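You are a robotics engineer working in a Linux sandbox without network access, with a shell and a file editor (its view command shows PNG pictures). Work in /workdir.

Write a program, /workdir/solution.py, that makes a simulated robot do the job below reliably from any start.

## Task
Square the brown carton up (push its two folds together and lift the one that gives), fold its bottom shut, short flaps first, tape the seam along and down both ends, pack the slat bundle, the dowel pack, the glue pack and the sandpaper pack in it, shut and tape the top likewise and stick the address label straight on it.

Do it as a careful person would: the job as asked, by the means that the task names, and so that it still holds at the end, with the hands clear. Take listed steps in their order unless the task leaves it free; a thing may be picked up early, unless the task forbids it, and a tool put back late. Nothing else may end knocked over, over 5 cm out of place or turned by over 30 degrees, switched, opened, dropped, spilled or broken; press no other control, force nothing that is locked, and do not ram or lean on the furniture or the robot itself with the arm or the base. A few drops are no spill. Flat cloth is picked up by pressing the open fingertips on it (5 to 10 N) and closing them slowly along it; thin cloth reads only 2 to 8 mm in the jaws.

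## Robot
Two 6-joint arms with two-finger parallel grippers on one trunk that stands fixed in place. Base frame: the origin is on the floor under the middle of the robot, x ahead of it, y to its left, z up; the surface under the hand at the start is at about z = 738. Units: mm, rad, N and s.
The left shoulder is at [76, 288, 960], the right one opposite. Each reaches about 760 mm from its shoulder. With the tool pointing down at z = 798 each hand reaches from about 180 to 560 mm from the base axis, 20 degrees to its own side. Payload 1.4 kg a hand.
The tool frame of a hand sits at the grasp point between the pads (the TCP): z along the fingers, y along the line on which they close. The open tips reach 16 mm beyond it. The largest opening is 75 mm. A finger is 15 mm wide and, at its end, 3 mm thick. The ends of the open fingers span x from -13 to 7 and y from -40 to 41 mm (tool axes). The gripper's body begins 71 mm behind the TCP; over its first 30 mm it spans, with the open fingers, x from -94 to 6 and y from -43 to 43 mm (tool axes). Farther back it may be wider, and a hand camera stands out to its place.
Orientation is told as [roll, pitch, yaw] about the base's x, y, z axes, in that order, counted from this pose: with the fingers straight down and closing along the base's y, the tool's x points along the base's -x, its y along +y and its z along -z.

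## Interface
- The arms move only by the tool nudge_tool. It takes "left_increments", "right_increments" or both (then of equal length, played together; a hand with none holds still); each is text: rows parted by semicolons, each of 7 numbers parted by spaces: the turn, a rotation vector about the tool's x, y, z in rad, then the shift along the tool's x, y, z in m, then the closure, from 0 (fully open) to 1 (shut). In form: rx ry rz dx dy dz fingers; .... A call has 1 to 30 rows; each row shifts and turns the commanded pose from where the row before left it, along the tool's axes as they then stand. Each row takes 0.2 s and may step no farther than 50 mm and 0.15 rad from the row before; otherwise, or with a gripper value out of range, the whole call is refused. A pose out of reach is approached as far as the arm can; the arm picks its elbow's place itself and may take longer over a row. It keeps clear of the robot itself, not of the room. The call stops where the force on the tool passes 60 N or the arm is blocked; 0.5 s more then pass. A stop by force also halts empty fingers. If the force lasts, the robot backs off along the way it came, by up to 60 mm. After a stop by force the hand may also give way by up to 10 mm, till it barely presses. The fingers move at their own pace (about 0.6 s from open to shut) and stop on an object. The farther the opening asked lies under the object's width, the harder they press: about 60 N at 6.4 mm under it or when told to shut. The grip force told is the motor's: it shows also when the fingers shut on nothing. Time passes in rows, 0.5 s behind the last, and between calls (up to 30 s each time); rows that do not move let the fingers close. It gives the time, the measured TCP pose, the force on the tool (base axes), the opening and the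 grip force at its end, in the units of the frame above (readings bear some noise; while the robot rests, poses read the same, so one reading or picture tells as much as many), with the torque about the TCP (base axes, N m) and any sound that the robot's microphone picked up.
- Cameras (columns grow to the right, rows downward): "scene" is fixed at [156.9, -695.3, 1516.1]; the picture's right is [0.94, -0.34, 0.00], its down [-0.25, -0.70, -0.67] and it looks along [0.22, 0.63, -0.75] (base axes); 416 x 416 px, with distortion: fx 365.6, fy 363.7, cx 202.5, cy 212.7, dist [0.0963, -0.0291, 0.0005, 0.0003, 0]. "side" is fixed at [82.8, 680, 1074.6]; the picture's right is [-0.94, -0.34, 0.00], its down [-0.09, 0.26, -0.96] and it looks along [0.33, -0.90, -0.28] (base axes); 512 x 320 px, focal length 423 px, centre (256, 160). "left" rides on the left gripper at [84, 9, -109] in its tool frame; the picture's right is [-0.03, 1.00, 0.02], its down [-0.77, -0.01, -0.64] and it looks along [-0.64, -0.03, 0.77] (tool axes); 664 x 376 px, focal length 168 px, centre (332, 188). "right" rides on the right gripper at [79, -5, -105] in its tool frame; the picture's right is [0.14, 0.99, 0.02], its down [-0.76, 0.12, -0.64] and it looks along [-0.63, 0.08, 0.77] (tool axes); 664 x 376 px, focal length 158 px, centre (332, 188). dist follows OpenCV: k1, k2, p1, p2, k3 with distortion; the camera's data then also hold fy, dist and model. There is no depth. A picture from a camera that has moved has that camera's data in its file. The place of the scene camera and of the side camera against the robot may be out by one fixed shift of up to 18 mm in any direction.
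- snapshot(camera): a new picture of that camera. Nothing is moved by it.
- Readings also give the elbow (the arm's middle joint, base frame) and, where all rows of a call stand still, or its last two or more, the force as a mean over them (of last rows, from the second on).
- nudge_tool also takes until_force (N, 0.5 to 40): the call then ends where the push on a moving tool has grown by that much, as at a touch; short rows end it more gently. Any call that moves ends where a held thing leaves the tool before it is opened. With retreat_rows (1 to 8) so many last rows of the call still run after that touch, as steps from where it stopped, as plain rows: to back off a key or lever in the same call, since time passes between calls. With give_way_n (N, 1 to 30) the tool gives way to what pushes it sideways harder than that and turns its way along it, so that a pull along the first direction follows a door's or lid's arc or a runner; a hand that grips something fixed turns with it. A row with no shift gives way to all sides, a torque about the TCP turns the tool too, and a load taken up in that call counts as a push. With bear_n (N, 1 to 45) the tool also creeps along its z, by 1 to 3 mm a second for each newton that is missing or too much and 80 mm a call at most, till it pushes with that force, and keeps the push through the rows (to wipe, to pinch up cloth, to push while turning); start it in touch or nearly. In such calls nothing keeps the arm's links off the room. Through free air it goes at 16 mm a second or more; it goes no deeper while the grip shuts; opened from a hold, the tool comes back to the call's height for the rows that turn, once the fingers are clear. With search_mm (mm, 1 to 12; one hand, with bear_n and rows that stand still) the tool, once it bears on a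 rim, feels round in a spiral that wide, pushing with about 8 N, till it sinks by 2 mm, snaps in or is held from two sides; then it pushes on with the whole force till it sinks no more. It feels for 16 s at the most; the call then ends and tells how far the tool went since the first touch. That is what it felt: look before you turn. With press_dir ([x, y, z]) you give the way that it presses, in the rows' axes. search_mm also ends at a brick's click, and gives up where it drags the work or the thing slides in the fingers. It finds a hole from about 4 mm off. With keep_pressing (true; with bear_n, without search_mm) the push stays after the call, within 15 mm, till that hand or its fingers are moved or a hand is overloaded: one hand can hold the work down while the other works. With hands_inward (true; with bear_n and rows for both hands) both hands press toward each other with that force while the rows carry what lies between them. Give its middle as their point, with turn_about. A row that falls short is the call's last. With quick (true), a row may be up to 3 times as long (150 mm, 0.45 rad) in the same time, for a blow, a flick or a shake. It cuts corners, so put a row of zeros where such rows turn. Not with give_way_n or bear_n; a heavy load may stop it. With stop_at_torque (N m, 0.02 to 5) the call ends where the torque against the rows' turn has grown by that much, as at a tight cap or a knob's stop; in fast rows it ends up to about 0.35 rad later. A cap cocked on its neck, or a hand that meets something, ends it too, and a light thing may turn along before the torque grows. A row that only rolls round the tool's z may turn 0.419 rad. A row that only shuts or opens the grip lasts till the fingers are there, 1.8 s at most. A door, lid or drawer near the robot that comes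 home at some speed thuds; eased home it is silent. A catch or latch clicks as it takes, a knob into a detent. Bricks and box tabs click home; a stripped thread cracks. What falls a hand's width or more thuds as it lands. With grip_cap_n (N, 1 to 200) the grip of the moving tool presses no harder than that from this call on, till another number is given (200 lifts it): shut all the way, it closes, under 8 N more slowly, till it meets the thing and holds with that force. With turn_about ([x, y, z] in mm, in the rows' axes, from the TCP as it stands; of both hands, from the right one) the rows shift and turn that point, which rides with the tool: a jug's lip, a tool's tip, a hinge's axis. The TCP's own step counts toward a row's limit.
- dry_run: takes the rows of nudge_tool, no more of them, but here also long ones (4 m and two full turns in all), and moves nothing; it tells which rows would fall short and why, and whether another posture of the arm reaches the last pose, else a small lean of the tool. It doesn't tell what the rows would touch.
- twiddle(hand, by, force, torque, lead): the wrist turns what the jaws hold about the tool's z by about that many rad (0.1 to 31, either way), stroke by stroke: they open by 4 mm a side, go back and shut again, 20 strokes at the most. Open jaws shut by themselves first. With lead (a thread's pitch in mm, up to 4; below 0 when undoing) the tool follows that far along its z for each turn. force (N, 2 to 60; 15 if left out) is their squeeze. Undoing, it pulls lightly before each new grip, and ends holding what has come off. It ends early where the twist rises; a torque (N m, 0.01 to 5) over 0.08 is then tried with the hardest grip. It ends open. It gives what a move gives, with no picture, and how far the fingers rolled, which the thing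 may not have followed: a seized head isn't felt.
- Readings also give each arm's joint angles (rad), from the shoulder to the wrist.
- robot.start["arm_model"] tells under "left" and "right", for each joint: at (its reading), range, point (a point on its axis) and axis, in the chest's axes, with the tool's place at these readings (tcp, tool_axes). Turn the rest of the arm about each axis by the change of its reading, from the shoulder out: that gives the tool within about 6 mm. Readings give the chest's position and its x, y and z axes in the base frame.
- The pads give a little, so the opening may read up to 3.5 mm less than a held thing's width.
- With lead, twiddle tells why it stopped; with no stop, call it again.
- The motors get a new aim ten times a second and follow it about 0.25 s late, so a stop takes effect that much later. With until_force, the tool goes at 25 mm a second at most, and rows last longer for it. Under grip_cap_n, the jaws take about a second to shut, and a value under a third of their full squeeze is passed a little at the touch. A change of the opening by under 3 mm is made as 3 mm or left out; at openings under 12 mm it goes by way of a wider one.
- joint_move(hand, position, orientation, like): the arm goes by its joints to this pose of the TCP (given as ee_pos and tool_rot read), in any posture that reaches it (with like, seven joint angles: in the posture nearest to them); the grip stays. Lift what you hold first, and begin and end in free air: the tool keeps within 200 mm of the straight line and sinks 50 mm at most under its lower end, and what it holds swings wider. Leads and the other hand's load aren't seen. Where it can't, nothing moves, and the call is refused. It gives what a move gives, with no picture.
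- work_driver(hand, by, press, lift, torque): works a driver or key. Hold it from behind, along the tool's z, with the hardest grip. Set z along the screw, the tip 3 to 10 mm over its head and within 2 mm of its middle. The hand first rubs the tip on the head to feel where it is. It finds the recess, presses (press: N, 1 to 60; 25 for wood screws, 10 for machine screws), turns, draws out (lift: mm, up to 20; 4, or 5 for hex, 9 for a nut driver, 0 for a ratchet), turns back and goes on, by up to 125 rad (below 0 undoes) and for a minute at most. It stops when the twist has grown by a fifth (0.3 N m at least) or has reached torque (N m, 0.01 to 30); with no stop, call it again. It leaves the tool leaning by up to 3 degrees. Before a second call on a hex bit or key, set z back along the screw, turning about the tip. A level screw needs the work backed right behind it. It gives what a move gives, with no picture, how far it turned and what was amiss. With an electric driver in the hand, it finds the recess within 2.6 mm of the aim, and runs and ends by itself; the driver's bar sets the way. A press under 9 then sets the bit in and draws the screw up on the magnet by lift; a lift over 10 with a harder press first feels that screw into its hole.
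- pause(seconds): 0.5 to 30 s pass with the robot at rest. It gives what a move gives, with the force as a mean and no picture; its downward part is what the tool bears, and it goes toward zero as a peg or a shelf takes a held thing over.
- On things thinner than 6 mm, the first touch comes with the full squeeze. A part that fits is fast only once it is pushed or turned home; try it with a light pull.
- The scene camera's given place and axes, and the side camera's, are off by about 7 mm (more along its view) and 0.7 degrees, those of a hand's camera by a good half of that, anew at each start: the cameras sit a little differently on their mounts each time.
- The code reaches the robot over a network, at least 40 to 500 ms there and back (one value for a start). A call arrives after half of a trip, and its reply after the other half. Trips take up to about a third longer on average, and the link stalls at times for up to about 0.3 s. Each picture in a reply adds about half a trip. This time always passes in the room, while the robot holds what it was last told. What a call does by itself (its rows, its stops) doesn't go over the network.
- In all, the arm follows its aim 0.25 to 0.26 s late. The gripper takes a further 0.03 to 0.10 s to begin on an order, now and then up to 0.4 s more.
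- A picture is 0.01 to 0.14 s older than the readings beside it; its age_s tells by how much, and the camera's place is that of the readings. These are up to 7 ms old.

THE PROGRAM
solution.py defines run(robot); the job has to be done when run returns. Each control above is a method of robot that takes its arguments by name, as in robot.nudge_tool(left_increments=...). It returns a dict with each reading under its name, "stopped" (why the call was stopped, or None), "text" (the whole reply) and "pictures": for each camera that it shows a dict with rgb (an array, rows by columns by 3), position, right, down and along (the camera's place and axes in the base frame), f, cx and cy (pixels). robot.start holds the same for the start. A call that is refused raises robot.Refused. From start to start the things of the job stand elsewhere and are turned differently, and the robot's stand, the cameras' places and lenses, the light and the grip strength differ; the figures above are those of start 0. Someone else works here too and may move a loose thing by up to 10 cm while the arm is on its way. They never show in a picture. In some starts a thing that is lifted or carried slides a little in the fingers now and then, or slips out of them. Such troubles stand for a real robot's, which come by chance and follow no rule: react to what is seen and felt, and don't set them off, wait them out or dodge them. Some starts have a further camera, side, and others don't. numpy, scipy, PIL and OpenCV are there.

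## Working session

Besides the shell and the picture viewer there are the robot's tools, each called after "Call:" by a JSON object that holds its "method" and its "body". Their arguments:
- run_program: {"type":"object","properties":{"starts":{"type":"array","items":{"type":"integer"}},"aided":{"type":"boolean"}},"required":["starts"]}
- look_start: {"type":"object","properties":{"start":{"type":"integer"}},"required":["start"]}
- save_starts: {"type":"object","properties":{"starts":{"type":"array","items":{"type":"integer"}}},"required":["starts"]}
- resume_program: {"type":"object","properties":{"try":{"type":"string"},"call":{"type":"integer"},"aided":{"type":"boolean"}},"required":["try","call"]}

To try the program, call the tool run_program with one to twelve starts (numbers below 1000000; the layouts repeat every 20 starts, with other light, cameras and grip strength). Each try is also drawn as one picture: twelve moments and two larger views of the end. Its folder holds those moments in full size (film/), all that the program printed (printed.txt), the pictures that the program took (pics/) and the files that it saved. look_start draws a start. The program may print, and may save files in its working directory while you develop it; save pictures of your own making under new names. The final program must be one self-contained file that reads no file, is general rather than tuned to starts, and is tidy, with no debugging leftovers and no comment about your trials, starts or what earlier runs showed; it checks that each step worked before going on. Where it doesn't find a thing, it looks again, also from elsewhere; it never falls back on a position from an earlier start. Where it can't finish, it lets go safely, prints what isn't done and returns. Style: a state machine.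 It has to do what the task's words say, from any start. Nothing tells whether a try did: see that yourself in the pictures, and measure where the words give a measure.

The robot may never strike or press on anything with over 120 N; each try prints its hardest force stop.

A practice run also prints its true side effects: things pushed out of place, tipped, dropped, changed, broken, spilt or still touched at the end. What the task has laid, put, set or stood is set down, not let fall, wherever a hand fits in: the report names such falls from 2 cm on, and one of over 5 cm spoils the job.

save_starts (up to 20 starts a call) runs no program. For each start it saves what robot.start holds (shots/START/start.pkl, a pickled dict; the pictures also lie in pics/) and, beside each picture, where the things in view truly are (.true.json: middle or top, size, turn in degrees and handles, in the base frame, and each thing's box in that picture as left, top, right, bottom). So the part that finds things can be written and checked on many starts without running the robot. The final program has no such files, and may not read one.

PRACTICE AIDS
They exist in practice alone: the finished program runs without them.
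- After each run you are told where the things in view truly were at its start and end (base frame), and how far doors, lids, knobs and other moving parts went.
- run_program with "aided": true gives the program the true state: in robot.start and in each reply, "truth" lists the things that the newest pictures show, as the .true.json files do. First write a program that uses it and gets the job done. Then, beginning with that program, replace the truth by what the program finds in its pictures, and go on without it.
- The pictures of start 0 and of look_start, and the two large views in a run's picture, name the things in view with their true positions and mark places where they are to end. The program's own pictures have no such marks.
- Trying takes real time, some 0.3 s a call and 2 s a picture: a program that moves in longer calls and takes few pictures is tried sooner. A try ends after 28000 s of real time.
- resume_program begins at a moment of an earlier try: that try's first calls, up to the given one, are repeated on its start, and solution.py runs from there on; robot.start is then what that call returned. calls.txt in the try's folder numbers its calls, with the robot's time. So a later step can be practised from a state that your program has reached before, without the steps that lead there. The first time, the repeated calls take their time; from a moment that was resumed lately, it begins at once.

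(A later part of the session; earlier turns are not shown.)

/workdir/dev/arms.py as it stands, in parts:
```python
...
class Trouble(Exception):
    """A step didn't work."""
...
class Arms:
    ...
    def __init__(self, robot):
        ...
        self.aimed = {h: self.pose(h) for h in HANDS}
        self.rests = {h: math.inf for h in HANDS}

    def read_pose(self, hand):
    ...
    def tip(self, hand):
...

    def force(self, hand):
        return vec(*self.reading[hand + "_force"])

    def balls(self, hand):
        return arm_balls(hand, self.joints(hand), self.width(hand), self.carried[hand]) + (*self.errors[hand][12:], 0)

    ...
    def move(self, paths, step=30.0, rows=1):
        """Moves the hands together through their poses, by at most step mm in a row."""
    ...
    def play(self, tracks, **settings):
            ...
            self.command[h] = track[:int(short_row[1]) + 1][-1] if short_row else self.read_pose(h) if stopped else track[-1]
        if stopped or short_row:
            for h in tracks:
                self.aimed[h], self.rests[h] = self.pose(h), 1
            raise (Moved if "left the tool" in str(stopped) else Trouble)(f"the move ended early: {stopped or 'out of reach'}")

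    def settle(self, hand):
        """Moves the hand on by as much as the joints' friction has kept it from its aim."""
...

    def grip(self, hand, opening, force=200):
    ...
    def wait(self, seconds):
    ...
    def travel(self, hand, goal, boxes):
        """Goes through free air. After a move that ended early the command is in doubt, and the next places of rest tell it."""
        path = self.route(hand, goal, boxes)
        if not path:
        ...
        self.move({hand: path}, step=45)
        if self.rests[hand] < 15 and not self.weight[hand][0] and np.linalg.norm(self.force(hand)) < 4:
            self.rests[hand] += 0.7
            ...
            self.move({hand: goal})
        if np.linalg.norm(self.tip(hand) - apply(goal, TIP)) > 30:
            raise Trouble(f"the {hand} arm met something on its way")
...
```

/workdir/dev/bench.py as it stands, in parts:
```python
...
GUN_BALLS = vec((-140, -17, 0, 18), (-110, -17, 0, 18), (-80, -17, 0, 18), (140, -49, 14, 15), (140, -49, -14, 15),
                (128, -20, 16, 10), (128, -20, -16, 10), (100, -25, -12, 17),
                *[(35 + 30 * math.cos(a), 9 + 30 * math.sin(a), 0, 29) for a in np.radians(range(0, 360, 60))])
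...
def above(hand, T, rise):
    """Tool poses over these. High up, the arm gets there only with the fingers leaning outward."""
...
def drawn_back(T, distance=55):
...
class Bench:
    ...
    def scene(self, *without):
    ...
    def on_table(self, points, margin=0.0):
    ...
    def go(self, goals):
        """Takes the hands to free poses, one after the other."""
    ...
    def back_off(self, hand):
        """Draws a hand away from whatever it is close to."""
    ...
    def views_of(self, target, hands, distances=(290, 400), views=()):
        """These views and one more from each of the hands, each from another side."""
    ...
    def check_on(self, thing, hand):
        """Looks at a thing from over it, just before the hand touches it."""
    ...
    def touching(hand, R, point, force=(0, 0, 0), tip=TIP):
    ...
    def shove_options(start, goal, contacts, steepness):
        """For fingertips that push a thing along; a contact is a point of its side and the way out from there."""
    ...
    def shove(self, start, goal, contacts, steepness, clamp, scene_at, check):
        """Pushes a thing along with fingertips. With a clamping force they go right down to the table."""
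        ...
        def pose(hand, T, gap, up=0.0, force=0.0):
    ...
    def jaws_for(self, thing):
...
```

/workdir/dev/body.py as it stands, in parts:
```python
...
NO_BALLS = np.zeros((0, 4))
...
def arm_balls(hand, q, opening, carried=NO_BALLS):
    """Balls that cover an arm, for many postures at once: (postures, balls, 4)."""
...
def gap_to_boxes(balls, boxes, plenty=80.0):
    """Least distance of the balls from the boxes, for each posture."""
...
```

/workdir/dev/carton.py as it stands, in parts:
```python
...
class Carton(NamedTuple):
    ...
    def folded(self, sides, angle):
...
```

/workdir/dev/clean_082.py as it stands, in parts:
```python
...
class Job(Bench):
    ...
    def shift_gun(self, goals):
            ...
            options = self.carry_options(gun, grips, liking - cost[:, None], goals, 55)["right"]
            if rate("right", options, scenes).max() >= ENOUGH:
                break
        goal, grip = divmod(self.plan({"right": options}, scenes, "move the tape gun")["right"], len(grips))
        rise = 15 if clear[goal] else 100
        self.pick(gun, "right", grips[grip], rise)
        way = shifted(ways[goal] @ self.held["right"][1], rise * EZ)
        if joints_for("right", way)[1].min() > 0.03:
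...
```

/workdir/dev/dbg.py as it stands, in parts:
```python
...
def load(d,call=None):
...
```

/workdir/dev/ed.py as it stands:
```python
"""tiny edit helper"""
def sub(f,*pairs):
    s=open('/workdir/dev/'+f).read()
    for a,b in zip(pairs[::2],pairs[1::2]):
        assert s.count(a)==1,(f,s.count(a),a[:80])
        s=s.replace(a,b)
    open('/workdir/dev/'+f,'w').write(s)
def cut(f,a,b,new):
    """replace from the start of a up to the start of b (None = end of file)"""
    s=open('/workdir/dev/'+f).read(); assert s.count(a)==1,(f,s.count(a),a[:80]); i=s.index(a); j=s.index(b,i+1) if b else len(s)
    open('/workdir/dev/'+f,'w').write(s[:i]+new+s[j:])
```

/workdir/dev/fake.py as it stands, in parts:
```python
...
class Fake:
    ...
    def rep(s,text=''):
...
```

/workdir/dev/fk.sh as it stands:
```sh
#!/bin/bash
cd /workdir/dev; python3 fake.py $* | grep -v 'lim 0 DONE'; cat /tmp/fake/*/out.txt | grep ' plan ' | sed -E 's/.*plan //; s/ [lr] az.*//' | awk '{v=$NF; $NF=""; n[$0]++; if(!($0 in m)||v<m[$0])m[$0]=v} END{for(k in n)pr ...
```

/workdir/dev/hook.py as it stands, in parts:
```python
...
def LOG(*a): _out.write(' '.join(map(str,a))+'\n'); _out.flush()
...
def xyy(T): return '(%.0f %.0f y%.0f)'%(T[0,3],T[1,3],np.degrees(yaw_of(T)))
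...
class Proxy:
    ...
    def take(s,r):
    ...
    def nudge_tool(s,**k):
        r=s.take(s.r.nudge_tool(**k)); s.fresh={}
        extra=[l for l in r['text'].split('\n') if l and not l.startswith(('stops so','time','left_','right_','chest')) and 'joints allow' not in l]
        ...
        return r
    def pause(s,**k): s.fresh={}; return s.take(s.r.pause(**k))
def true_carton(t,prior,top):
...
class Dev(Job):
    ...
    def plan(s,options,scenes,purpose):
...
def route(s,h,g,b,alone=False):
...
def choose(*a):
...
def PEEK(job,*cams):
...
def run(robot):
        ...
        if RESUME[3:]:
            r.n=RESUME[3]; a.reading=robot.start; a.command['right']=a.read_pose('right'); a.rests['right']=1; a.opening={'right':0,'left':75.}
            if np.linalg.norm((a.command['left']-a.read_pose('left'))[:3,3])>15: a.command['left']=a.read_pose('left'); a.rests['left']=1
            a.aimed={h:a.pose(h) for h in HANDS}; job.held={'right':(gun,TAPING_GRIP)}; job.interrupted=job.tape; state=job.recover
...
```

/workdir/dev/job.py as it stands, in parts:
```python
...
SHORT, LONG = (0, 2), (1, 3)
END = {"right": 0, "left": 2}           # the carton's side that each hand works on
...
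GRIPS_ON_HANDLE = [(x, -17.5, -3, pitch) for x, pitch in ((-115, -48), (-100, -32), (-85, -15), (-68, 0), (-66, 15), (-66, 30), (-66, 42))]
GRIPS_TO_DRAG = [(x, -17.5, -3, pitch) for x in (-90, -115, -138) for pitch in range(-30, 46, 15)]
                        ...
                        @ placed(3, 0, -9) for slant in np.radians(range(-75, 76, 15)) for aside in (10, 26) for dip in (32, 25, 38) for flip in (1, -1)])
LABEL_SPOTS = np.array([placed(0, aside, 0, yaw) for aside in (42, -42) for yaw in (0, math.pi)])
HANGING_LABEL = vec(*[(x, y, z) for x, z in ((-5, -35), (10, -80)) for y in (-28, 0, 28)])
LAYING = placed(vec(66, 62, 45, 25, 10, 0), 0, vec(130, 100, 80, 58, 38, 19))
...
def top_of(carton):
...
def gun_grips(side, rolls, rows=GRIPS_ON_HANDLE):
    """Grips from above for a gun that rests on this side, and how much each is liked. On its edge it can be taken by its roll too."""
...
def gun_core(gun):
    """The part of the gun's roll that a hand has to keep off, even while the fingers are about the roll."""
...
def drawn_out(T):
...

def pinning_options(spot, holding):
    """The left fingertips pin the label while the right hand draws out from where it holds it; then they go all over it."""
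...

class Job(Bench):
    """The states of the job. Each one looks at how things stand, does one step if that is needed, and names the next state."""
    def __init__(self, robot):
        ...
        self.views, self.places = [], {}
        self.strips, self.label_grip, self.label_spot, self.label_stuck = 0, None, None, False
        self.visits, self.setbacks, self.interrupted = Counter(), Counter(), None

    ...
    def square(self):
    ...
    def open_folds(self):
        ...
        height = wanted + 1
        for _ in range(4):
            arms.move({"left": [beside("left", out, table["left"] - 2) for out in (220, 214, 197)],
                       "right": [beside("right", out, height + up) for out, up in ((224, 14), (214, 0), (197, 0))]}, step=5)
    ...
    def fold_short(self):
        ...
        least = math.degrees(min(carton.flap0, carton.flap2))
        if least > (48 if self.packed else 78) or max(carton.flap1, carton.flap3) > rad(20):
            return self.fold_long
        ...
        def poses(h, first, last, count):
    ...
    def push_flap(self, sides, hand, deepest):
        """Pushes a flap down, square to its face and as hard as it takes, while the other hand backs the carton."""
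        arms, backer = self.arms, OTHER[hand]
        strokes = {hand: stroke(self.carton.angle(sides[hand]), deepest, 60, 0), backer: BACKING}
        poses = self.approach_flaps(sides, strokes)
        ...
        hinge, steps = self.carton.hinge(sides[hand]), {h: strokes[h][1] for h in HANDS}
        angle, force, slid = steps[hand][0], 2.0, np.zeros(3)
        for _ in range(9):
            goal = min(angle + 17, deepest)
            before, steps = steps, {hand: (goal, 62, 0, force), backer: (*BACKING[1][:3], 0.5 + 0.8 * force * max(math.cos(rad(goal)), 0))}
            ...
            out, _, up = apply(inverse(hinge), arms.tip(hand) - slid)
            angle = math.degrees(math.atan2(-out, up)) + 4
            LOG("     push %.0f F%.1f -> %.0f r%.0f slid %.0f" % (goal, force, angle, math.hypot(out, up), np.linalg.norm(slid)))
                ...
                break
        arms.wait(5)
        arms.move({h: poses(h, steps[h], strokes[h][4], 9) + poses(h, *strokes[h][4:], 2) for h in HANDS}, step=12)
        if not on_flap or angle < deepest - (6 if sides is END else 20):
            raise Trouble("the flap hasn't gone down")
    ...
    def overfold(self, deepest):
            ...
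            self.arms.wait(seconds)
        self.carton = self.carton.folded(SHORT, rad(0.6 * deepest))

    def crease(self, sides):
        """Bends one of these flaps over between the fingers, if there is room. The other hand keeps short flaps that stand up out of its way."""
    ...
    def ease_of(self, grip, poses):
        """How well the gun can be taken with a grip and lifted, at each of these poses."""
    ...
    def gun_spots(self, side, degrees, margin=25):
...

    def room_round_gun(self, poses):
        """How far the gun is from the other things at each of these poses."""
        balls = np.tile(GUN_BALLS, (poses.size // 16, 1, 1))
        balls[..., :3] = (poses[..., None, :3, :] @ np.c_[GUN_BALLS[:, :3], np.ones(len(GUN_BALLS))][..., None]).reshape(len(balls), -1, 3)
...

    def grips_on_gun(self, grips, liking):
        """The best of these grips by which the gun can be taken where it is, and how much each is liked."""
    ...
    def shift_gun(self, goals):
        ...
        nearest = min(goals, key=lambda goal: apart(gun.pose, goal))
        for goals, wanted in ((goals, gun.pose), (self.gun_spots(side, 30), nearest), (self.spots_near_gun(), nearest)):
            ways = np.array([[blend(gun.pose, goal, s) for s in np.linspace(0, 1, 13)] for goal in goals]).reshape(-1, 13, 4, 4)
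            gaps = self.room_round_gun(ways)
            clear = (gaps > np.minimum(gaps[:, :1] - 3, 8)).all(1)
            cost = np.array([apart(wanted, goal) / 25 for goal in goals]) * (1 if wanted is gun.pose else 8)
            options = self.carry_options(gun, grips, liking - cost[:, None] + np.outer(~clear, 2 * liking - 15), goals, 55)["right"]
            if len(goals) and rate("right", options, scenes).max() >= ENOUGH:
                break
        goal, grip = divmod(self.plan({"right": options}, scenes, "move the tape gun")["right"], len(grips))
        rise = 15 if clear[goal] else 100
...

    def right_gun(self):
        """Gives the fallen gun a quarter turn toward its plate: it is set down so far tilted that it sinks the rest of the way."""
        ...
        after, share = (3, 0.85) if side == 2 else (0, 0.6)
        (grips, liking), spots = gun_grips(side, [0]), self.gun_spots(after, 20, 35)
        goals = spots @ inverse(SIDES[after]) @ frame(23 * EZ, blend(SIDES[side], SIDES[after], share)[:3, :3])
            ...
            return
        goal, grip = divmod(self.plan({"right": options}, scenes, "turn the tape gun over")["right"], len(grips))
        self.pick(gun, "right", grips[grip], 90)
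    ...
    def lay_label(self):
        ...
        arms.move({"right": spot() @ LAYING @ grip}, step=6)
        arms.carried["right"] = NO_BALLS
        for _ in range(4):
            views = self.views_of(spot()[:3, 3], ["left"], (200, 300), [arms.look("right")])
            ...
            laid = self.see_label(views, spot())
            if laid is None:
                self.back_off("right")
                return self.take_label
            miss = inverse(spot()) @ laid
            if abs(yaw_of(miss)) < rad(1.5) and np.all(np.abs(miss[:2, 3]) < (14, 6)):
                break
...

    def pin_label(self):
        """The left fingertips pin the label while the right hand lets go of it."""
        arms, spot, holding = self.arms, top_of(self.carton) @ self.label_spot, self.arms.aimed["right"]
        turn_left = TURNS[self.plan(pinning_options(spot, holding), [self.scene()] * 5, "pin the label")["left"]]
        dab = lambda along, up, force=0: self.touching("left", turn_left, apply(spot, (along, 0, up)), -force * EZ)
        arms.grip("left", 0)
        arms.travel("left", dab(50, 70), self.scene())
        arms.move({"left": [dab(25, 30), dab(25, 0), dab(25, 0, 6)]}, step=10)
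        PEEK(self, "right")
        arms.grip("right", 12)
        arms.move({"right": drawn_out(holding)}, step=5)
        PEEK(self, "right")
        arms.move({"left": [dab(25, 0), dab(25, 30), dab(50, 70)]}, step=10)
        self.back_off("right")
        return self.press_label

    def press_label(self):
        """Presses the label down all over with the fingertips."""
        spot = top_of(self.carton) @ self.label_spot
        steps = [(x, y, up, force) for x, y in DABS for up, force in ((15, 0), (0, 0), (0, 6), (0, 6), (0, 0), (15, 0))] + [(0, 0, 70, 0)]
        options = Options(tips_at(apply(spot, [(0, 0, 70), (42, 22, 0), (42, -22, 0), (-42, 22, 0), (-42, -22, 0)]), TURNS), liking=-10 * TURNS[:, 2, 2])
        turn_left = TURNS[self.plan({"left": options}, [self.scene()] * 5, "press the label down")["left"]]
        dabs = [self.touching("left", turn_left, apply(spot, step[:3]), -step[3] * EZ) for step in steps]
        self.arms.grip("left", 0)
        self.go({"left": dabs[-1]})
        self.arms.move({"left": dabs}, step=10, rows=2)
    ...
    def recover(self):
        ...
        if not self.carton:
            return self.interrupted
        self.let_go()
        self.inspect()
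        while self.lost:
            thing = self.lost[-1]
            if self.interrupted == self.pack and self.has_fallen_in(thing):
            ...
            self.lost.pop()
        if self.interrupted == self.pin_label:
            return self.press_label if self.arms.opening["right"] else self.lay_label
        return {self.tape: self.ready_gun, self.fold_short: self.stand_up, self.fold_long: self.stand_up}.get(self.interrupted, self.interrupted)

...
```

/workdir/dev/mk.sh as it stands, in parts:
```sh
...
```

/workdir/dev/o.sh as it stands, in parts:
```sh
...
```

View /workdir/pics/z.png

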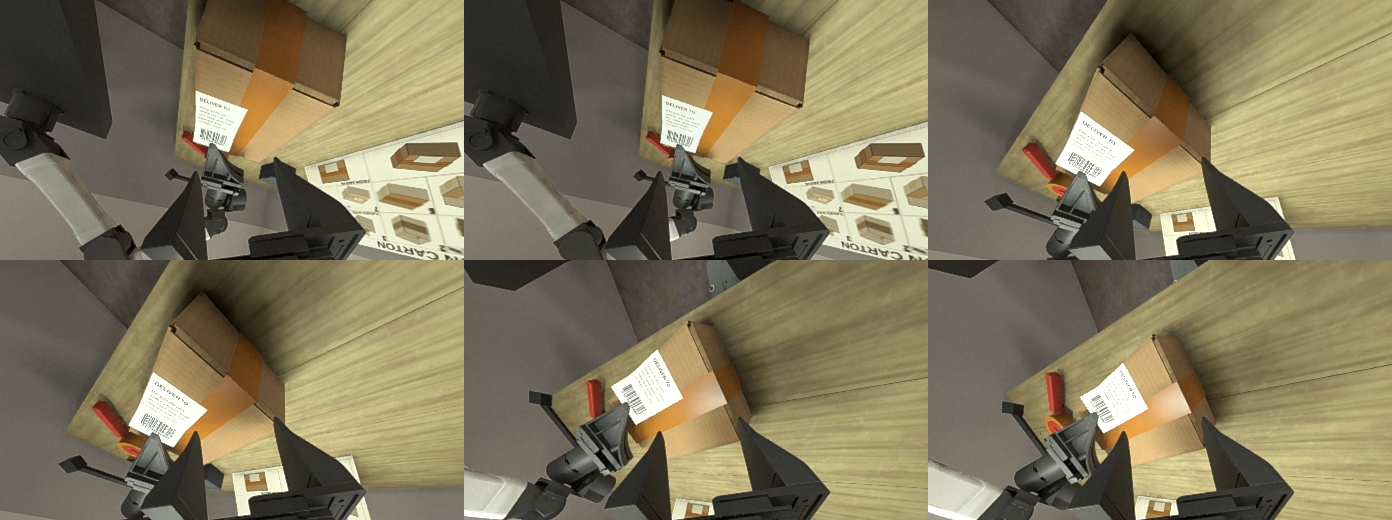

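```bash
cd /workdir/dev; cp job.py job_095.bak; cp arms.py arms_095.bak; cp bench.py bench_095.bak; python3 - <<'E'
from ed import *
sub('arms.py','''        self.rests = {h: math.inf for h in HANDS}
''','''        self.in_doubt = set()           # hands whose command the robot may have cut short
''')
cut('arms.py','''        if stopped or short_row:
            for h in tracks:''','''            raise (Moved if''','''            if stopped or short_row or apart(self.command[h], self.read_pose(h)) > 30:
                self.in_doubt.add(h)
        if stopped or short_row:
            self.aimed.update({h: self.pose(h) for h in tracks})
''')
cut('arms.py','''        """Goes through free air. After''','''        path = self.route(hand, goal, boxes)''','''        """Goes through free air."""
''')
cut('arms.py','''        if self.rests[hand] < 15''','''        if np.linalg.norm(self.tip(hand) - apply(goal''','''        if hand in self.in_doubt:
            self.renew_command(hand)
''')
sub('arms.py','''    def settle(self, hand):''','''    def renew_command(self, hand):
        """Tells the robot the whole pose of a hand, so that the rows count from a known one again."""
        T = self.command[hand]
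        with contextlib.suppress(self.robot.Refused):
            self.reading = self.robot.joint_move(hand=hand, position=T[:3, 3].tolist(), like=list(self.reading[hand + "_joint angles"]),
                                                 orientation=Rotation.from_matrix(T[:3, :3] @ DOWN).as_euler("xyz").tolist())
            if self.reading["stopped"]:
                self.command[hand] = self.read_pose(hand)
            else:
                self.in_doubt.remove(hand)

    def settle(self, hand):''')
sub('arms.py','''    def force(self, hand):
        return vec(*self.reading[hand + "_force"])

''','')
cut('job.py','''        angle, force, slid = steps[hand][0]''','''            goal = min(angle + 17''','''        angle, enough, force, slid = steps[hand][0], deepest - (6 if sides is END else 20), 2.0, np.zeros(3)
        for _ in range(26):
''')
cut('job.py','''            angle = math.degrees(math.atan2(-out, up)) + 4''','''        arms.wait(5)''','''            last, angle, on_flap = angle, math.degrees(math.atan2(-out, up)) + 4, math.hypot(out, up) > 33
            LOG("     push %.0f F%.1f -> %.0f r%.0f slid %.0f" % (goal, force, angle, math.hypot(out, up), np.linalg.norm(slid)))
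            stalled = force > 10 and angle < last + 1.5
            if angle > (enough if stalled else deepest - 6) or not on_flap:
                break
            force = 3 if stalled else np.clip(force + 0.8 + (goal - angle) / 7, 1, 12)
''')
sub('job.py','if not on_flap or angle < deepest - (6 if sides is END else 20):','if not on_flap or angle < enough:',
'''as hard as it takes, while the other hand backs the carton."""''','''as hard as it takes, while the other hand backs the carton.

        Where the flap binds, the push is eased for a moment, so that the carton's foot can slide and let it come square."""''')
# label
cut('job.py','def pinning_options(spot, holding):','class Job(Bench):','''def pinning_options(spot, holding, scene):
    """Ways for the left fingertips to pin the label, clear of the right hand that holds it, and to go all over it afterwards."""
    options = Options(tips_at(apply(spot, [(50, 0, 70), (25, 0, 0), (-42, 22, 0), (-42, -22, 0)]), TURNS[::2]))
    ways = np.flatnonzero(rate("left", options, [scene] * 4) >= ENOUGH)
    right = arm_balls("right", joints_for("right", np.array([holding, drawn_out(holding)]))[0], 12).reshape(1, -1, 4)
    return options


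''') if 0 else None
E
grep -n "force(" arms.py bench.py job.py hook.py | head; grep -n "rests" *.py | head; sed -n 1,45p fake.py | cut -c1-210; cat g4.py | cut -c1-260
```

```text
job.py:281:            if force >= 10 and arms.force("right") @ place[:3, 0] < 4:
clean_082.py:629:# How the gun rests on the table after none to three quarter turns about its length.
clean_082.py:858:        self.rests = {h: math.inf for h in HANDS}
clean_082.py:925:                self.aimed[h], self.rests[h] = self.pose(h), 1
clean_082.py:958:        if self.rests[hand] < 15 and not self.weight[hand][0] and np.linalg.norm(self.force(hand)) < 4:
clean_082.py:959:            self.rests[hand] += 0.7
clean_082.py:960:            self.command[hand] = blend(self.command[hand], self.read_pose(hand), 1 / self.rests[hand])
clean_082.py:1518:    """Grips from above for a gun that rests on this side, and how much each is liked. On its edge it can be taken by its roll too."""
clean_094.py:645:# How the gun rests on the table after none to three quarter turns about its length.
clean_094.py:894:        self.rests = {h: math.inf for h in HANDS}
clean_094.py:961:                self.aimed[h], self.rests[h] = self.pose(h), 1
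"""kinematic stand-in: fake.py LAYOUT...  -> /tmp/fake/N/out.txt"""
import os; os.environ['OMP_NUM_THREADS']=os.environ['OPENBLAS_NUM_THREADS']='1'
import sys,pickle,importlib.util
sys.path.insert(0,'/workdir/dev')
from kin import *
from multiprocessing import Pool
class Fake:
    class Refused(Exception): pass
    def __init__(s,i):
        s.layout=i; s.start=pickle.load(open(f'/workdir/shots/{i%20}/start.pkl','rb')); s.start.pop('pictures')
        s.T={h:frame(s.start[h+'_ee_pos'],Rotation.from_euler('xyz',s.start[h+'_tool_rot']).as_matrix()@DOWN) for h in HANDS}
    def rep(s,text=''):
        r=dict(s.start); r['text']=text
        for h in HANDS:
            q=joints_for(h,s.T[h])[0]; w,c=s.job.arms.weight[h]
            if w: q=q-jacobian(h,q-jacobian(h,q,c)[2]*w/JOINT_STIFFNESS,c)[2]*w/JOINT_STIFFNESS
            T=tool_pose(h,q); r[h+'_ee_pos']=list(T[:3,3]); r[h+'_tool_rot']=list(Rotation.from_matrix(T[:3,:3]@DOWN).as_euler('xyz')); r[h+'_joint angles']=list(np.insert(q,2,0))
        return r
    def nudge_tool(s,**k):
        text=''; f=sys._getframe(); L={}
        while f: L[f.f_code.co_name]=f.f_locals; f=f.f_back
        for h in HANDS:
            for row in (k.get(h+'_increments') or '').split(';'):
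                if row:
                    v=np.array(row.split(),float); s.T[h]=s.T[h]@frame(v[3:6]*1000,from_rotvec(v[:3])); q,m=joints_for(h,s.T[h])
                    assert np.linalg.norm(v[3:6])<.05 and np.linalg.norm(v[:3])<.15 and 0<=v[6]<=1
                    if m<.025: text='!! limit %s %s'%(h,np.round(q,2).tolist())
                    if 'grip' in L: s.start[h+'_gripper_width']=max(75*(1-v[6]),s.job.width_of(L['pick']['thing']) if 'pick' in L else 2.6 if 'pinch' in L else 0)
        r=s.rep(text)
        if 'raise_to' in L: r['right_force']=[0,-9,0]; r.update({k:v for k,v in s.last.items() if k.startswith('left')})
        s.last=r; return r
    def pause(s,seconds): return s.rep()
def one(i):
    d='/tmp/fake/%d'%i; os.makedirs(d,exist_ok=True); os.chdir(d); cv2.setNumThreads(1)
    sp=importlib.util.spec_from_file_location('sol','/workdir/solution.py'); m=importlib.util.module_from_spec(sp); sp.loader.exec_module(m); m.TROUBLES=1
    lean=m.leaning; m.print=lambda *a:None
    def leaning(h,T,*a,**k):
        q,mg=joints_for(h,lean(h,T,*a,**k))
        if mg<.02 and sys._getframe(2).f_code.co_name!='raise_to': m.LOG('!! limit',h,np.round(q,2).tolist())
        return T
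    m.leaning=leaning
    m.run(Fake(i)); t=open('out.txt').read(); L=t.split('\n')
    print(i,[l for l in L if l.startswith('==')][-1],'lim',t.count('!!'),[l.strip()[-110:] for l in L[-7:] if l.strip(' ~^')] if 'CRASH' in t else L[-2][:170],flush=True)
if __name__=='__main__': Pool(2,maxtasksperchild=1).map(one,[int(a) for a in sys.argv[1:]] or range(20),1)
"""fake test of recovering the gun: g4.py "[layouts]" n"""
from dbg import *
from multiprocessing import Pool
def one(a):
    lay,k=a
    st=pickle.load(open('/tmp/fake/%d/states.pkl'%lay,'rb')); cs=[c for c in sorted(st) if pickle.loads(st[c])['state']=='tape']
    job=load(lay,cs[k%4]); gun=job.things['tape gun']; gun.home=gun.home if gun.home is not None else gun.pose; rng=np.random.default_rng(k+100*lay); out=[]; S.LOG=lambda *a:out.append(' '.join(map(str,a))); S.print=lambda *a:None
    lean=S.leaning; S.leaning=lambda h,T,*a,**k:T
    side=rng.choice([0,0,0,2,2,3,1,4]); rest=SIDES[side] if side<4 else placed(0,0,33)@about(0,-SQUARE); end=apply(job.carton.place(),(260,0,0))
    while True:
        c=gun.pose[:2,3]+rng.uniform(0,1)*(end[:2]-gun.pose[:2,3])+rng.normal(size=2)*60
        p=placed(*c,gun.pose[2,3],rng.uniform(-3.1,3.1) if rng.random()<.3 else rad(rng.uniform(20,150)))@rest
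        if job.is_free(gun,p,margin=0): break
    gun.pose=p; state=job.ready_gun; job.visits.clear(); job.setbacks.clear(); t=time.process_time(); seq=[]
    try:
        while state==job.ready_gun and len(seq)<8: state=job.advance(state); seq.append('%d%s'%(side_of(gun.pose),xyy(gun.pose)))
    except Exception: out.append('CRASH '+traceback.format_exc()[-400:])
    bad=[o[:400] for o in out if 'TROUBLE' in o or 'CRASH' in o]
    if bad or state!=job.tape or len(sys.argv)>3: print(lay,k,side,xyy(p),'>',*seq[:-1],state.__name__,'%.0fs'%(time.process_time()-t),[re.sub(r'.*gun( over)? (\d+).*',r'\2',o) for o in out if ' plan ' in o],*bad,'lim%d'%sum('!!' in o for o in out),flush=True)
    return len(seq)-1
if __name__=='__main__': print(Counter(Pool(2,maxtasksperchild=1).map(one,[(l,k) for l in eval(sys.argv[1]) for k in eval(sys.argv[2])],1)))
```

```bash
cd /workdir/dev; python3 - <<'E'
from ed import *
sub('arms.py','''    def balls(self, hand):''','''    def force(self, hand):
        return vec(*self.reading[hand + "_force"])

    def balls(self, hand):''')
sub('fake.py','    def pause(s,seconds)','''    def joint_move(s,hand,position,orientation,like):
        s.T[hand]=frame(position,Rotation.from_euler('xyz',orientation).as_matrix()@DOWN); return s.rep()
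    def pause(s,seconds)''')
t=open('hook.py').read().replace("a.rests['right']=1","a.in_doubt.add('right')").replace("a.rests['left']=1","a.in_doubt.add('left')").replace("    def pause(s,**k):","""    def joint_move(s,**k):
        b=s.last[k['hand']+'_ee_pos']
        try: r=s.take(s.r.joint_move(**k))
        except s.Refused as e: LOG('   >> jm refused',str(e)[:120]); raise
        d=np.linalg.norm(np.subtract(r[k['hand']+'_ee_pos'],b)); s.fresh={}
        if d>4 or r['stopped'] or r['time']-s.last['time']>6: LOG('   >> jm',s.n,k['hand'],'%.0f'%d,r['stopped'],'%.1f'%(r['time']-s.last['time']))
        return r
    def pause(s,**k):""").replace("r=s.take(s.r.nudge_tool(**k)); s.fresh={}","r=s.last=s.take(s.r.nudge_tool(**k)); s.fresh={}")
open('hook.py','w').write(t)
sub('job.py','for aside in (42, -42) for yaw','for aside in (40, -40) for yaw',
'''        for _ in range(4):
            views = self.views_of(spot()''','''        for tolerance in (6, 9, 14):
            views = self.views_of(spot()''','np.all(np.abs(miss[:2, 3]) < (14, 6))','np.all(np.abs(miss[:2, 3]) < (2.5 * tolerance, tolerance))',
'''        if least > (48 if self.packed else 78) or max''','''        if least > (48 if self.packed or self.visits["overfold"] >= 3 else 78) or max''',
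'''        self.carton = self.carton.folded(SHORT, rad(0.6 * deepest))
''','''        self.carton = self.carton.folded(SHORT, rad(0.6 * deepest))
        self.visits["overfold"] += 1
''')
cut('job.py','    def pin_label(self):','    def press_label(self):','''    def pin_label(self):
        """The left fingertips pin the label, so that it stays when the right hand lets go."""
        arms, spot = self.arms, top_of(self.carton) @ self.label_spot
        holding = spot @ LAYING[-1] @ self.label_grip
        holding[:2, 3] = arms.pose("right")[:2, 3]
        turn_left = TURNS[self.plan(pinning_options(spot, holding), [self.scene()] * 5, "pin the label")["left"]]
        dab = lambda along, up, force=0: self.touching("left", turn_left, apply(spot, (along, 0, up)), -force * EZ)
        arms.grip("left", 0)
        arms.travel("left", dab(50, 70), self.scene())
        arms.move({"left": [dab(25, 30), dab(25, 0), dab(25, 0, 6)]}, step=10)
        self.free_label()
        arms.move({"left": [dab(25, 0), dab(25, 30), dab(50, 70)]}, step=10)
        self.back_off("right")
        return self.press_label

    def free_label(self):
        """The right hand stops pulling at the label that it has laid, opens and draws out."""
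        arms, self.label_laid = self.arms, False
        holding = shifted(arms.aimed["right"], (arms.pose("right") - arms.aimed["right"])[:3, 3] * (0.7, 0.7, 0))
        arms.move({"right": holding}, step=5)
        arms.grip("right", 12)
        arms.move({"right": drawn_out(holding)}, step=5)
        PEEK(self, "right")

''')
sub('job.py','''        arms.carried["right"] = NO_BALLS
        for tolerance''','''        arms.carried["right"], self.label_laid = NO_BALLS, True
        for tolerance''','''            if laid is None:
                self.back_off("right")
                return self.take_label''','''            if laid is None:
                self.label_laid = False
                self.back_off("right")
                return self.take_label''',
'''            return self.interrupted
        self.let_go()''','''            return self.interrupted
        if self.label_laid:
            self.interrupted = self.pin_label
            self.free_label()
        self.let_go()''',
'''        if self.interrupted == self.pin_label:
            return self.press_label if self.arms.opening["right"] else self.lay_label
        return {self.tape: self.ready_gun, self.fold_short: self.stand_up, self.fold_long: self.stand_up}.get(self.interrupted, self.interrupted)''',
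'''        return {self.fold_short: self.stand_up, self.fold_long: self.stand_up, self.tape: self.ready_gun,
                self.pin_label: self.press_label}.get(self.interrupted, self.interrupted)''',
'''        self.strips, self.label_grip, self.label_spot, self.label_stuck = 0, None, None, False
''','''        self.strips, self.label_grip, self.label_spot = 0, None, None
        self.label_laid = False         # it lies on the carton, but is still in the fingers
        self.label_stuck = False
''')
cut('job.py','''        balls = np.tile(GUN_BALLS, (poses.size''','    def grips_on_gun','''        balls = np.array([np.c_[apply(pose, GUN_BALLS[:, :3]), GUN_BALLS[:, 3]] for pose in poses.reshape(-1, 4, 4)])
        return gap_to_boxes(balls, self.scene(self.things["tape gun"])[1:], plenty).reshape(poses.shape[:-2])

''')
sub('job.py','def room_round_gun(self, poses):','def room_round_gun(self, poses, plenty=10.0):',
'''(self.spots_near_gun(), nearest)):
''','''(self.spots_near_gun(), nearest)):
            if not len(goals):
                continue
''',' for goal in goals]).reshape(-1, 13, 4, 4)',' for goal in goals])',
'''            if len(goals) and rate("right", options, scenes).max() >= ENOUGH:
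                break
''','''            if rate("right", options, scenes).max() >= ENOUGH:
                break
        else:
            self.rake_gun()
            return
''','''    def right_gun(self):''','''    def rake_gun(self):
        """Pushes the gun by its roll, with the fingertips, to where there is more room round it and the hand gets at it."""
        gun, tries = self.things["tape gun"], []
        start = placed(*apply(gun.pose, (35, 9, 0))[:2], self.floor + 30)
        for heading, askew, length in itertools.product(range(0, 360, 20), (0, -25, 25), (50, 90)):
            step, out = turn(EZ, rad(heading)) @ (length * EX), turn(EZ, rad(heading + askew)) @ -EX
            way, contacts = shifted(gun.pose, np.linspace(0 * step, step, 5)), {"right": (54 * out, out)}
            gaps, far = self.room_round_gun(way, 60.0), np.hypot(*(way[-1, :2, 3] - (380, -380)))
            if gaps.min() > min(gaps[0] - 6, 8) and out @ gun.pose[:3, 0] > -0.5 and self.on_table(way[-1, :3, 3], 70):
                score = choose(self.shove_options(start, shifted(start, step), contacts, 0.45)[0], [self.scene(gun)] * 7)[0]
                tries.append((score >= ENOUGH, gaps[-1] - far / 4 - abs(askew) / 3, step, contacts))
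        if not tries:
            raise Trouble("there is no room to move the tape gun")
        step, contacts = max(tries, key=lambda t: t[:2])[2:]

        def check():
            self.check_on(gun, "right")
            return start

        self.shove(start, shifted(start, step), contacts, 0.45, 0.0, lambda T: self.scene(gun), check)
        gun.pose = shifted(gun.pose, step)

    def right_gun(self):''')
E
./mk.sh "TROUBLES=30"; cat > g7.py <<'E'
from dbg import *
job=load('/workdir/runs/095_start214',540); gun=job.things['tape gun']; S.LOG=print; S.leaning=lambda h,T,*a,**k:T
lf=job.things['leaflet']
for d in (0,37):
    p=lf.pose; lf.pose=p@placed(d,0,0)
    g,l=gun_grips(0,(0,-15,15,-28,28),GRIPS_ON_HANDLE+GRIPS_TO_DRAG)
    o=Options(np.stack([above("right", gun.pose @ g, 55), gun.pose @ g], 1), job.jaws_for(gun) - 8, liking=l)
    print(d,job.room_round_gun(gun.pose[None],60),(rate("right", o, [job.scene(gun) + gun_core(gun)] * 2)>=8).sum(),len(job.gun_spots(0,10)),len(job.gun_spots(0,30)),len(job.spots_near_gun())); lf.pose=p
for i in range(3): print(job.advance(job.ready_gun).__name__,xyy(gun.pose))
E
python3 g7.py 2>&1 | cut -c1-200 | tail -20
```

```text
Traceback (most recent call last):
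  File "/workdir/dev/g7.py", line 2, in <module>
    job=load('/workdir/runs/095_start214',540); gun=job.things['tape gun']; S.LOG=print; S.leaning=lambda h,T,*a,**k:T
  File "/workdir/dev/dbg.py", line 10, in load
    st=pickle.load(open(d+'/states.pkl','rb')); d=pickle.loads(st[call or max(st)]); robot=fake.Fake(lay); r=Proxy(robot)
                   ~~~~^^^^^^^^^^^^^^^^^^^^^^
FileNotFoundError: [Errno 2] No such file or directory: '/workdir/runs//workdir/runs/095_start214/states.pkl'
```

```bash
cd /workdir/dev; sed -i "s#/workdir/runs/095#095#" g7.py; python3 g7.py 2>&1 | cut -c1-200 | tail -20
```

```text
0 [-19] 0 10 4 1
37 [1] 105 25 10 11
   2 plan push it along 31 r az0 tilt20 cam[-8 5 -3]
ready_gun (445 -343 y65)
tape (445 -343 y65)
tape (445 -343 y65)
```

```bash
cd /workdir/dev; python3 - <<'E'
from ed import *
cut('job.py','        (grips, liking), spots = gun_grips(side, [0])','        goal, grip = divmod(self.plan({"right": options}, scenes, "turn the tape gun over")','''        (grips, liking), scenes = gun_grips(side, [0]), [self.scene(gun) + gun_core(gun)] * 2 + [self.scene(gun)] * 3
        for margin in (35, 12):
            spots = self.gun_spots(after, 20, margin)
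            goals = spots @ inverse(SIDES[after]) @ frame(23 * EZ, blend(SIDES[side], SIDES[after], share)[:3, :3])
            first, last = np.tile(gun.pose @ grips, (len(goals), 1, 1)), (goals[:, None] @ grips).reshape(-1, 4, 4)
            options = Options(np.stack([above("right", first, 90), first, shifted(last, 70 * EZ), last, drawn_back(last)], 1), self.jaws_for(gun),
                              liking=np.add.outer([-apart(gun.pose, goal) / 60 for goal in goals], liking).ravel())
            if len(goals) and rate("right", options, scenes).max() >= ENOUGH:
                break
        else:
            spots = self.gun_spots(side, 20)
            self.shift_gun(spots[self.ease_of(grips[liking.argmax()], spots) >= 24])
            return
''')
E
./mk.sh "TROUBLES=30"; python3 smoke.py 2>&1 | tail -1 | cut -c1-100; time timeout 550 ./fk.sh | cut -c1-200
```

```text
071_start87 slat 3; sand 4; glue 5; dowe 5; lay_ou 7; lay_ou 5; square 1; square 3; stand_ 2; stand_
7 == withdraw call 698 t 0 cpu 50 lim 3 DONE
crease a flap 160/14; push it along 228/13; fold the flaps 180/10; pin the label 20/25; pack the slat bundle 99/32; tape the seam 80/17; take the label 20/20; move the slat bundle 100/30; pack the glu
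real	8m38.985s
user	16m17.536s
sys	0m34.056s
```

```bash
cd /workdir/dev; time M=25 timeout 560 python3 g4.py "range(20)" "range(10)" 2>&1 | cut -c1-330
```

```text
7 8 2 (511 -136 y-106) > recover 1s [] TROUBLE 2 ready_gun there is no room to move the tape gun 0 right_gun>shift_gun>rake_gun lim0
Counter({2: 66, 1: 62, 3: 37, 0: 30, 4: 5})
real	4m28.002s
user	8m31.762s
sys	0m14.513s
```

```bash
cd /workdir/dev; ./mk.sh "RESUME=('/workdir/runs/095_start214',540,'ready_gun'); STOP=('check_tape',0)"
```

```text
(no output)
```

Call:
{"method": "resume_program", "body": {"try": "095_start214", "call": 540, "aided": true}}

```text
start 214: the program ran to its end; ended at 1286 s after 81 calls; force stops 0; side effects: none; picture: runs/098_start214/film.png
truly, at the start (base frame, mm): brown carton middle [249.0, -142.0, 735.0], turned -121.0 degrees; slat bundle middle [428.0, 175.0, 745.0], turned 142.0 degrees; brown carton inside top [211.0, -120.0, 822.0], turned -121.0 degrees; dowel pack middle [444.0, -17.0, 749.0], turned -74.0 degrees; glue pack middle [581.0, -81.0, 750.0], turned -62.0 degrees; sandpaper pack middle [413.0, -267.0, 745.0], turned -138.0 degrees; address label middle [255.0, -546.0, 809.0], turned -121.0 degrees; brown carton back top flap middle [244.0, -336.0, 745.0], turned to 0.0 degrees (shut 90.0, open 0.0); brown carton back wall middle [163.0, -289.0, 745.0], turned to 178.0 degrees (shut 90.0, open 0.0); brown carton front top flap middle [330.0, -190.0, 735.0], turned to 0.0 degrees (shut 90.0, open 0.0); label feeder middle [277.0, -559.0, 771.0], turned -121.0 degrees; brown carton left top flap middle [345.0, -158.0, 742.0], turned to 0.0 degrees (shut 90.0, open 0.0); brown carton back bottom flap middle [82.0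, -241.0, 745.0], turned to 0.0 degrees (shut 90.0, open 0.0); brown carton left wall middle [267.0, -112.0, 742.0], turned to 2.0 degrees (shut 90.0, open 0.0); brown carton front bottom flap middle [168.0, -95.0, 735.0], turned to 0.0 degrees (shut 90.0, open 0.0); carton leaflet middle [605.0, -393.0, 866.0], turned -121.0 degrees
truly, at the end (base frame, mm): brown carton middle [453.0, 30.0, 870.0], turned 112.0 degrees; slat bundle middle [581.0, 213.0, 745.0], turned 120.0 degrees; brown carton inside top [373.0, -3.0, 915.0], turned 112.0 degrees; dowel pack middle [420.0, 376.0, 749.0], turned 0.0 degrees; glue pack middle [388.0, -641.0, 750.0], turned -120.0 degrees; sandpaper pack middle [341.0, -434.0, 745.0], turned -97.0 degrees; address label middle [255.0, -546.0, 809.0], turned -121.0 degrees; red tape gun middle [309.0, -288.0, 763.0], turned 147.0 degrees; brown carton right bottom flap middle [340.0, 72.0, 915.0], turned to 92.5 degrees (shut 90.0, open 0.0); brown carton back bottom flap middle [330.0, -14.0, 921.0], turned to 90.3 degrees (shut 90.0, open 0.0); brown carton front bottom flap middle [413.0, 13.0, 920.0], turned to 90.4 degrees (shut 90.0, open 0.0); brown carton right wall middle [325.0, 113.0, 870.0], turned to 87.8 degrees (shut 90.0, open 0.0); brown carton back wall middle [290.0, -30.0, 870.0], turned to 92.2 degrees (shut 90.0, open 0.0); brown carton left bottom flap middle [402.0, -73.0, 912.0], turned to 96.6 degrees (shut 90.0, open 0.0); brown carton left top flap middle [417.0, -112.0, 780.0], turned to 1.3 degrees (shut 90.0, open 0.0); brown carton left wall middle [417.0, -113.0, 870.0], turned to 87.8 degrees (shut 90.0, open 0.0)
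truly, parts that move: brown carton back top flap turns from 90 (shut) to 0 (open) degrees: 0 at the start, 0 to 3 on the way, 0.4 at the end; brown carton back wall turns from 90 (shut) to 0 (open) degrees: 178 at the start, 45 to 178 on the way, 92.2 at the end; brown carton front top flap turns from 90 (shut) to 0 (open) degrees: 0 at the start, -0.1 to 1.4 on the way, 0.7 at the end; brown carton left top flap turns from 90 (shut) to 0 (open) degrees: 0 at the start, 0 to 2.2 on the way, 1.3 at the end; brown carton back bottom flap turns from 90 (shut) to 0 (open) degrees: 0 at the start, -23.3 to 90.3 on the way, 90.3 at the end; brown carton left wall turns from 90 (shut) to 0 (open) degrees: 2 at the start, 2 to 135 on the way, 87.8 at the end; brown carton front bottom flap turns from 90 (shut) to 0 (open) degrees: 0 at the start, -3.1 to 90.4 on the way, 90.4 at the end; brown carton left bottom flap turns from 90 (shut) to 0 (open) degrees: 0 at the start, 0 to 160.6 on the way, 96.6 at the end
```

```bash
cd /workdir/dev; ./o.sh ../runs/098_start214 | cut -c1-160 | grep -v "roll\|rip" | head -30
```

```text
## 098_start214
== ready_gun 540
544 plan push it along 31 r az0 tilt20
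== ready_gun 549
553 see tape  2 True (505 -361 y66) d65 err [-2 0 0] fit 0.92/0.88
553 plan push it along 32 r az0 tilt10
== ready_gun 558
562 see tape  2 True (437 -399 y78) d43 err [-2 0 0] fit 0.88/0.88
562 plan push it along 32 r az0 tilt10
== ready_gun 567
571 see tape  2 True (396 -362 y88) d26 err [-2 1 0] fit 0.87/0.88
571 plan move the tape gun 101 r az0 tilt0
== ready_gun 582
586 see tape  2 True (305 -289 y147) d21 err [-3 1 0] fit 0.96/0.88
== tape 586
586 plan tape the seam 18 l az-68 tilt36 r az22 tilt80
>> 616 heard: snap
== check_tape 621
STOP check_tape
```

```bash
cd /workdir/dev; ./mk.sh "TROUBLES=30"
```

```text
(no output)
```

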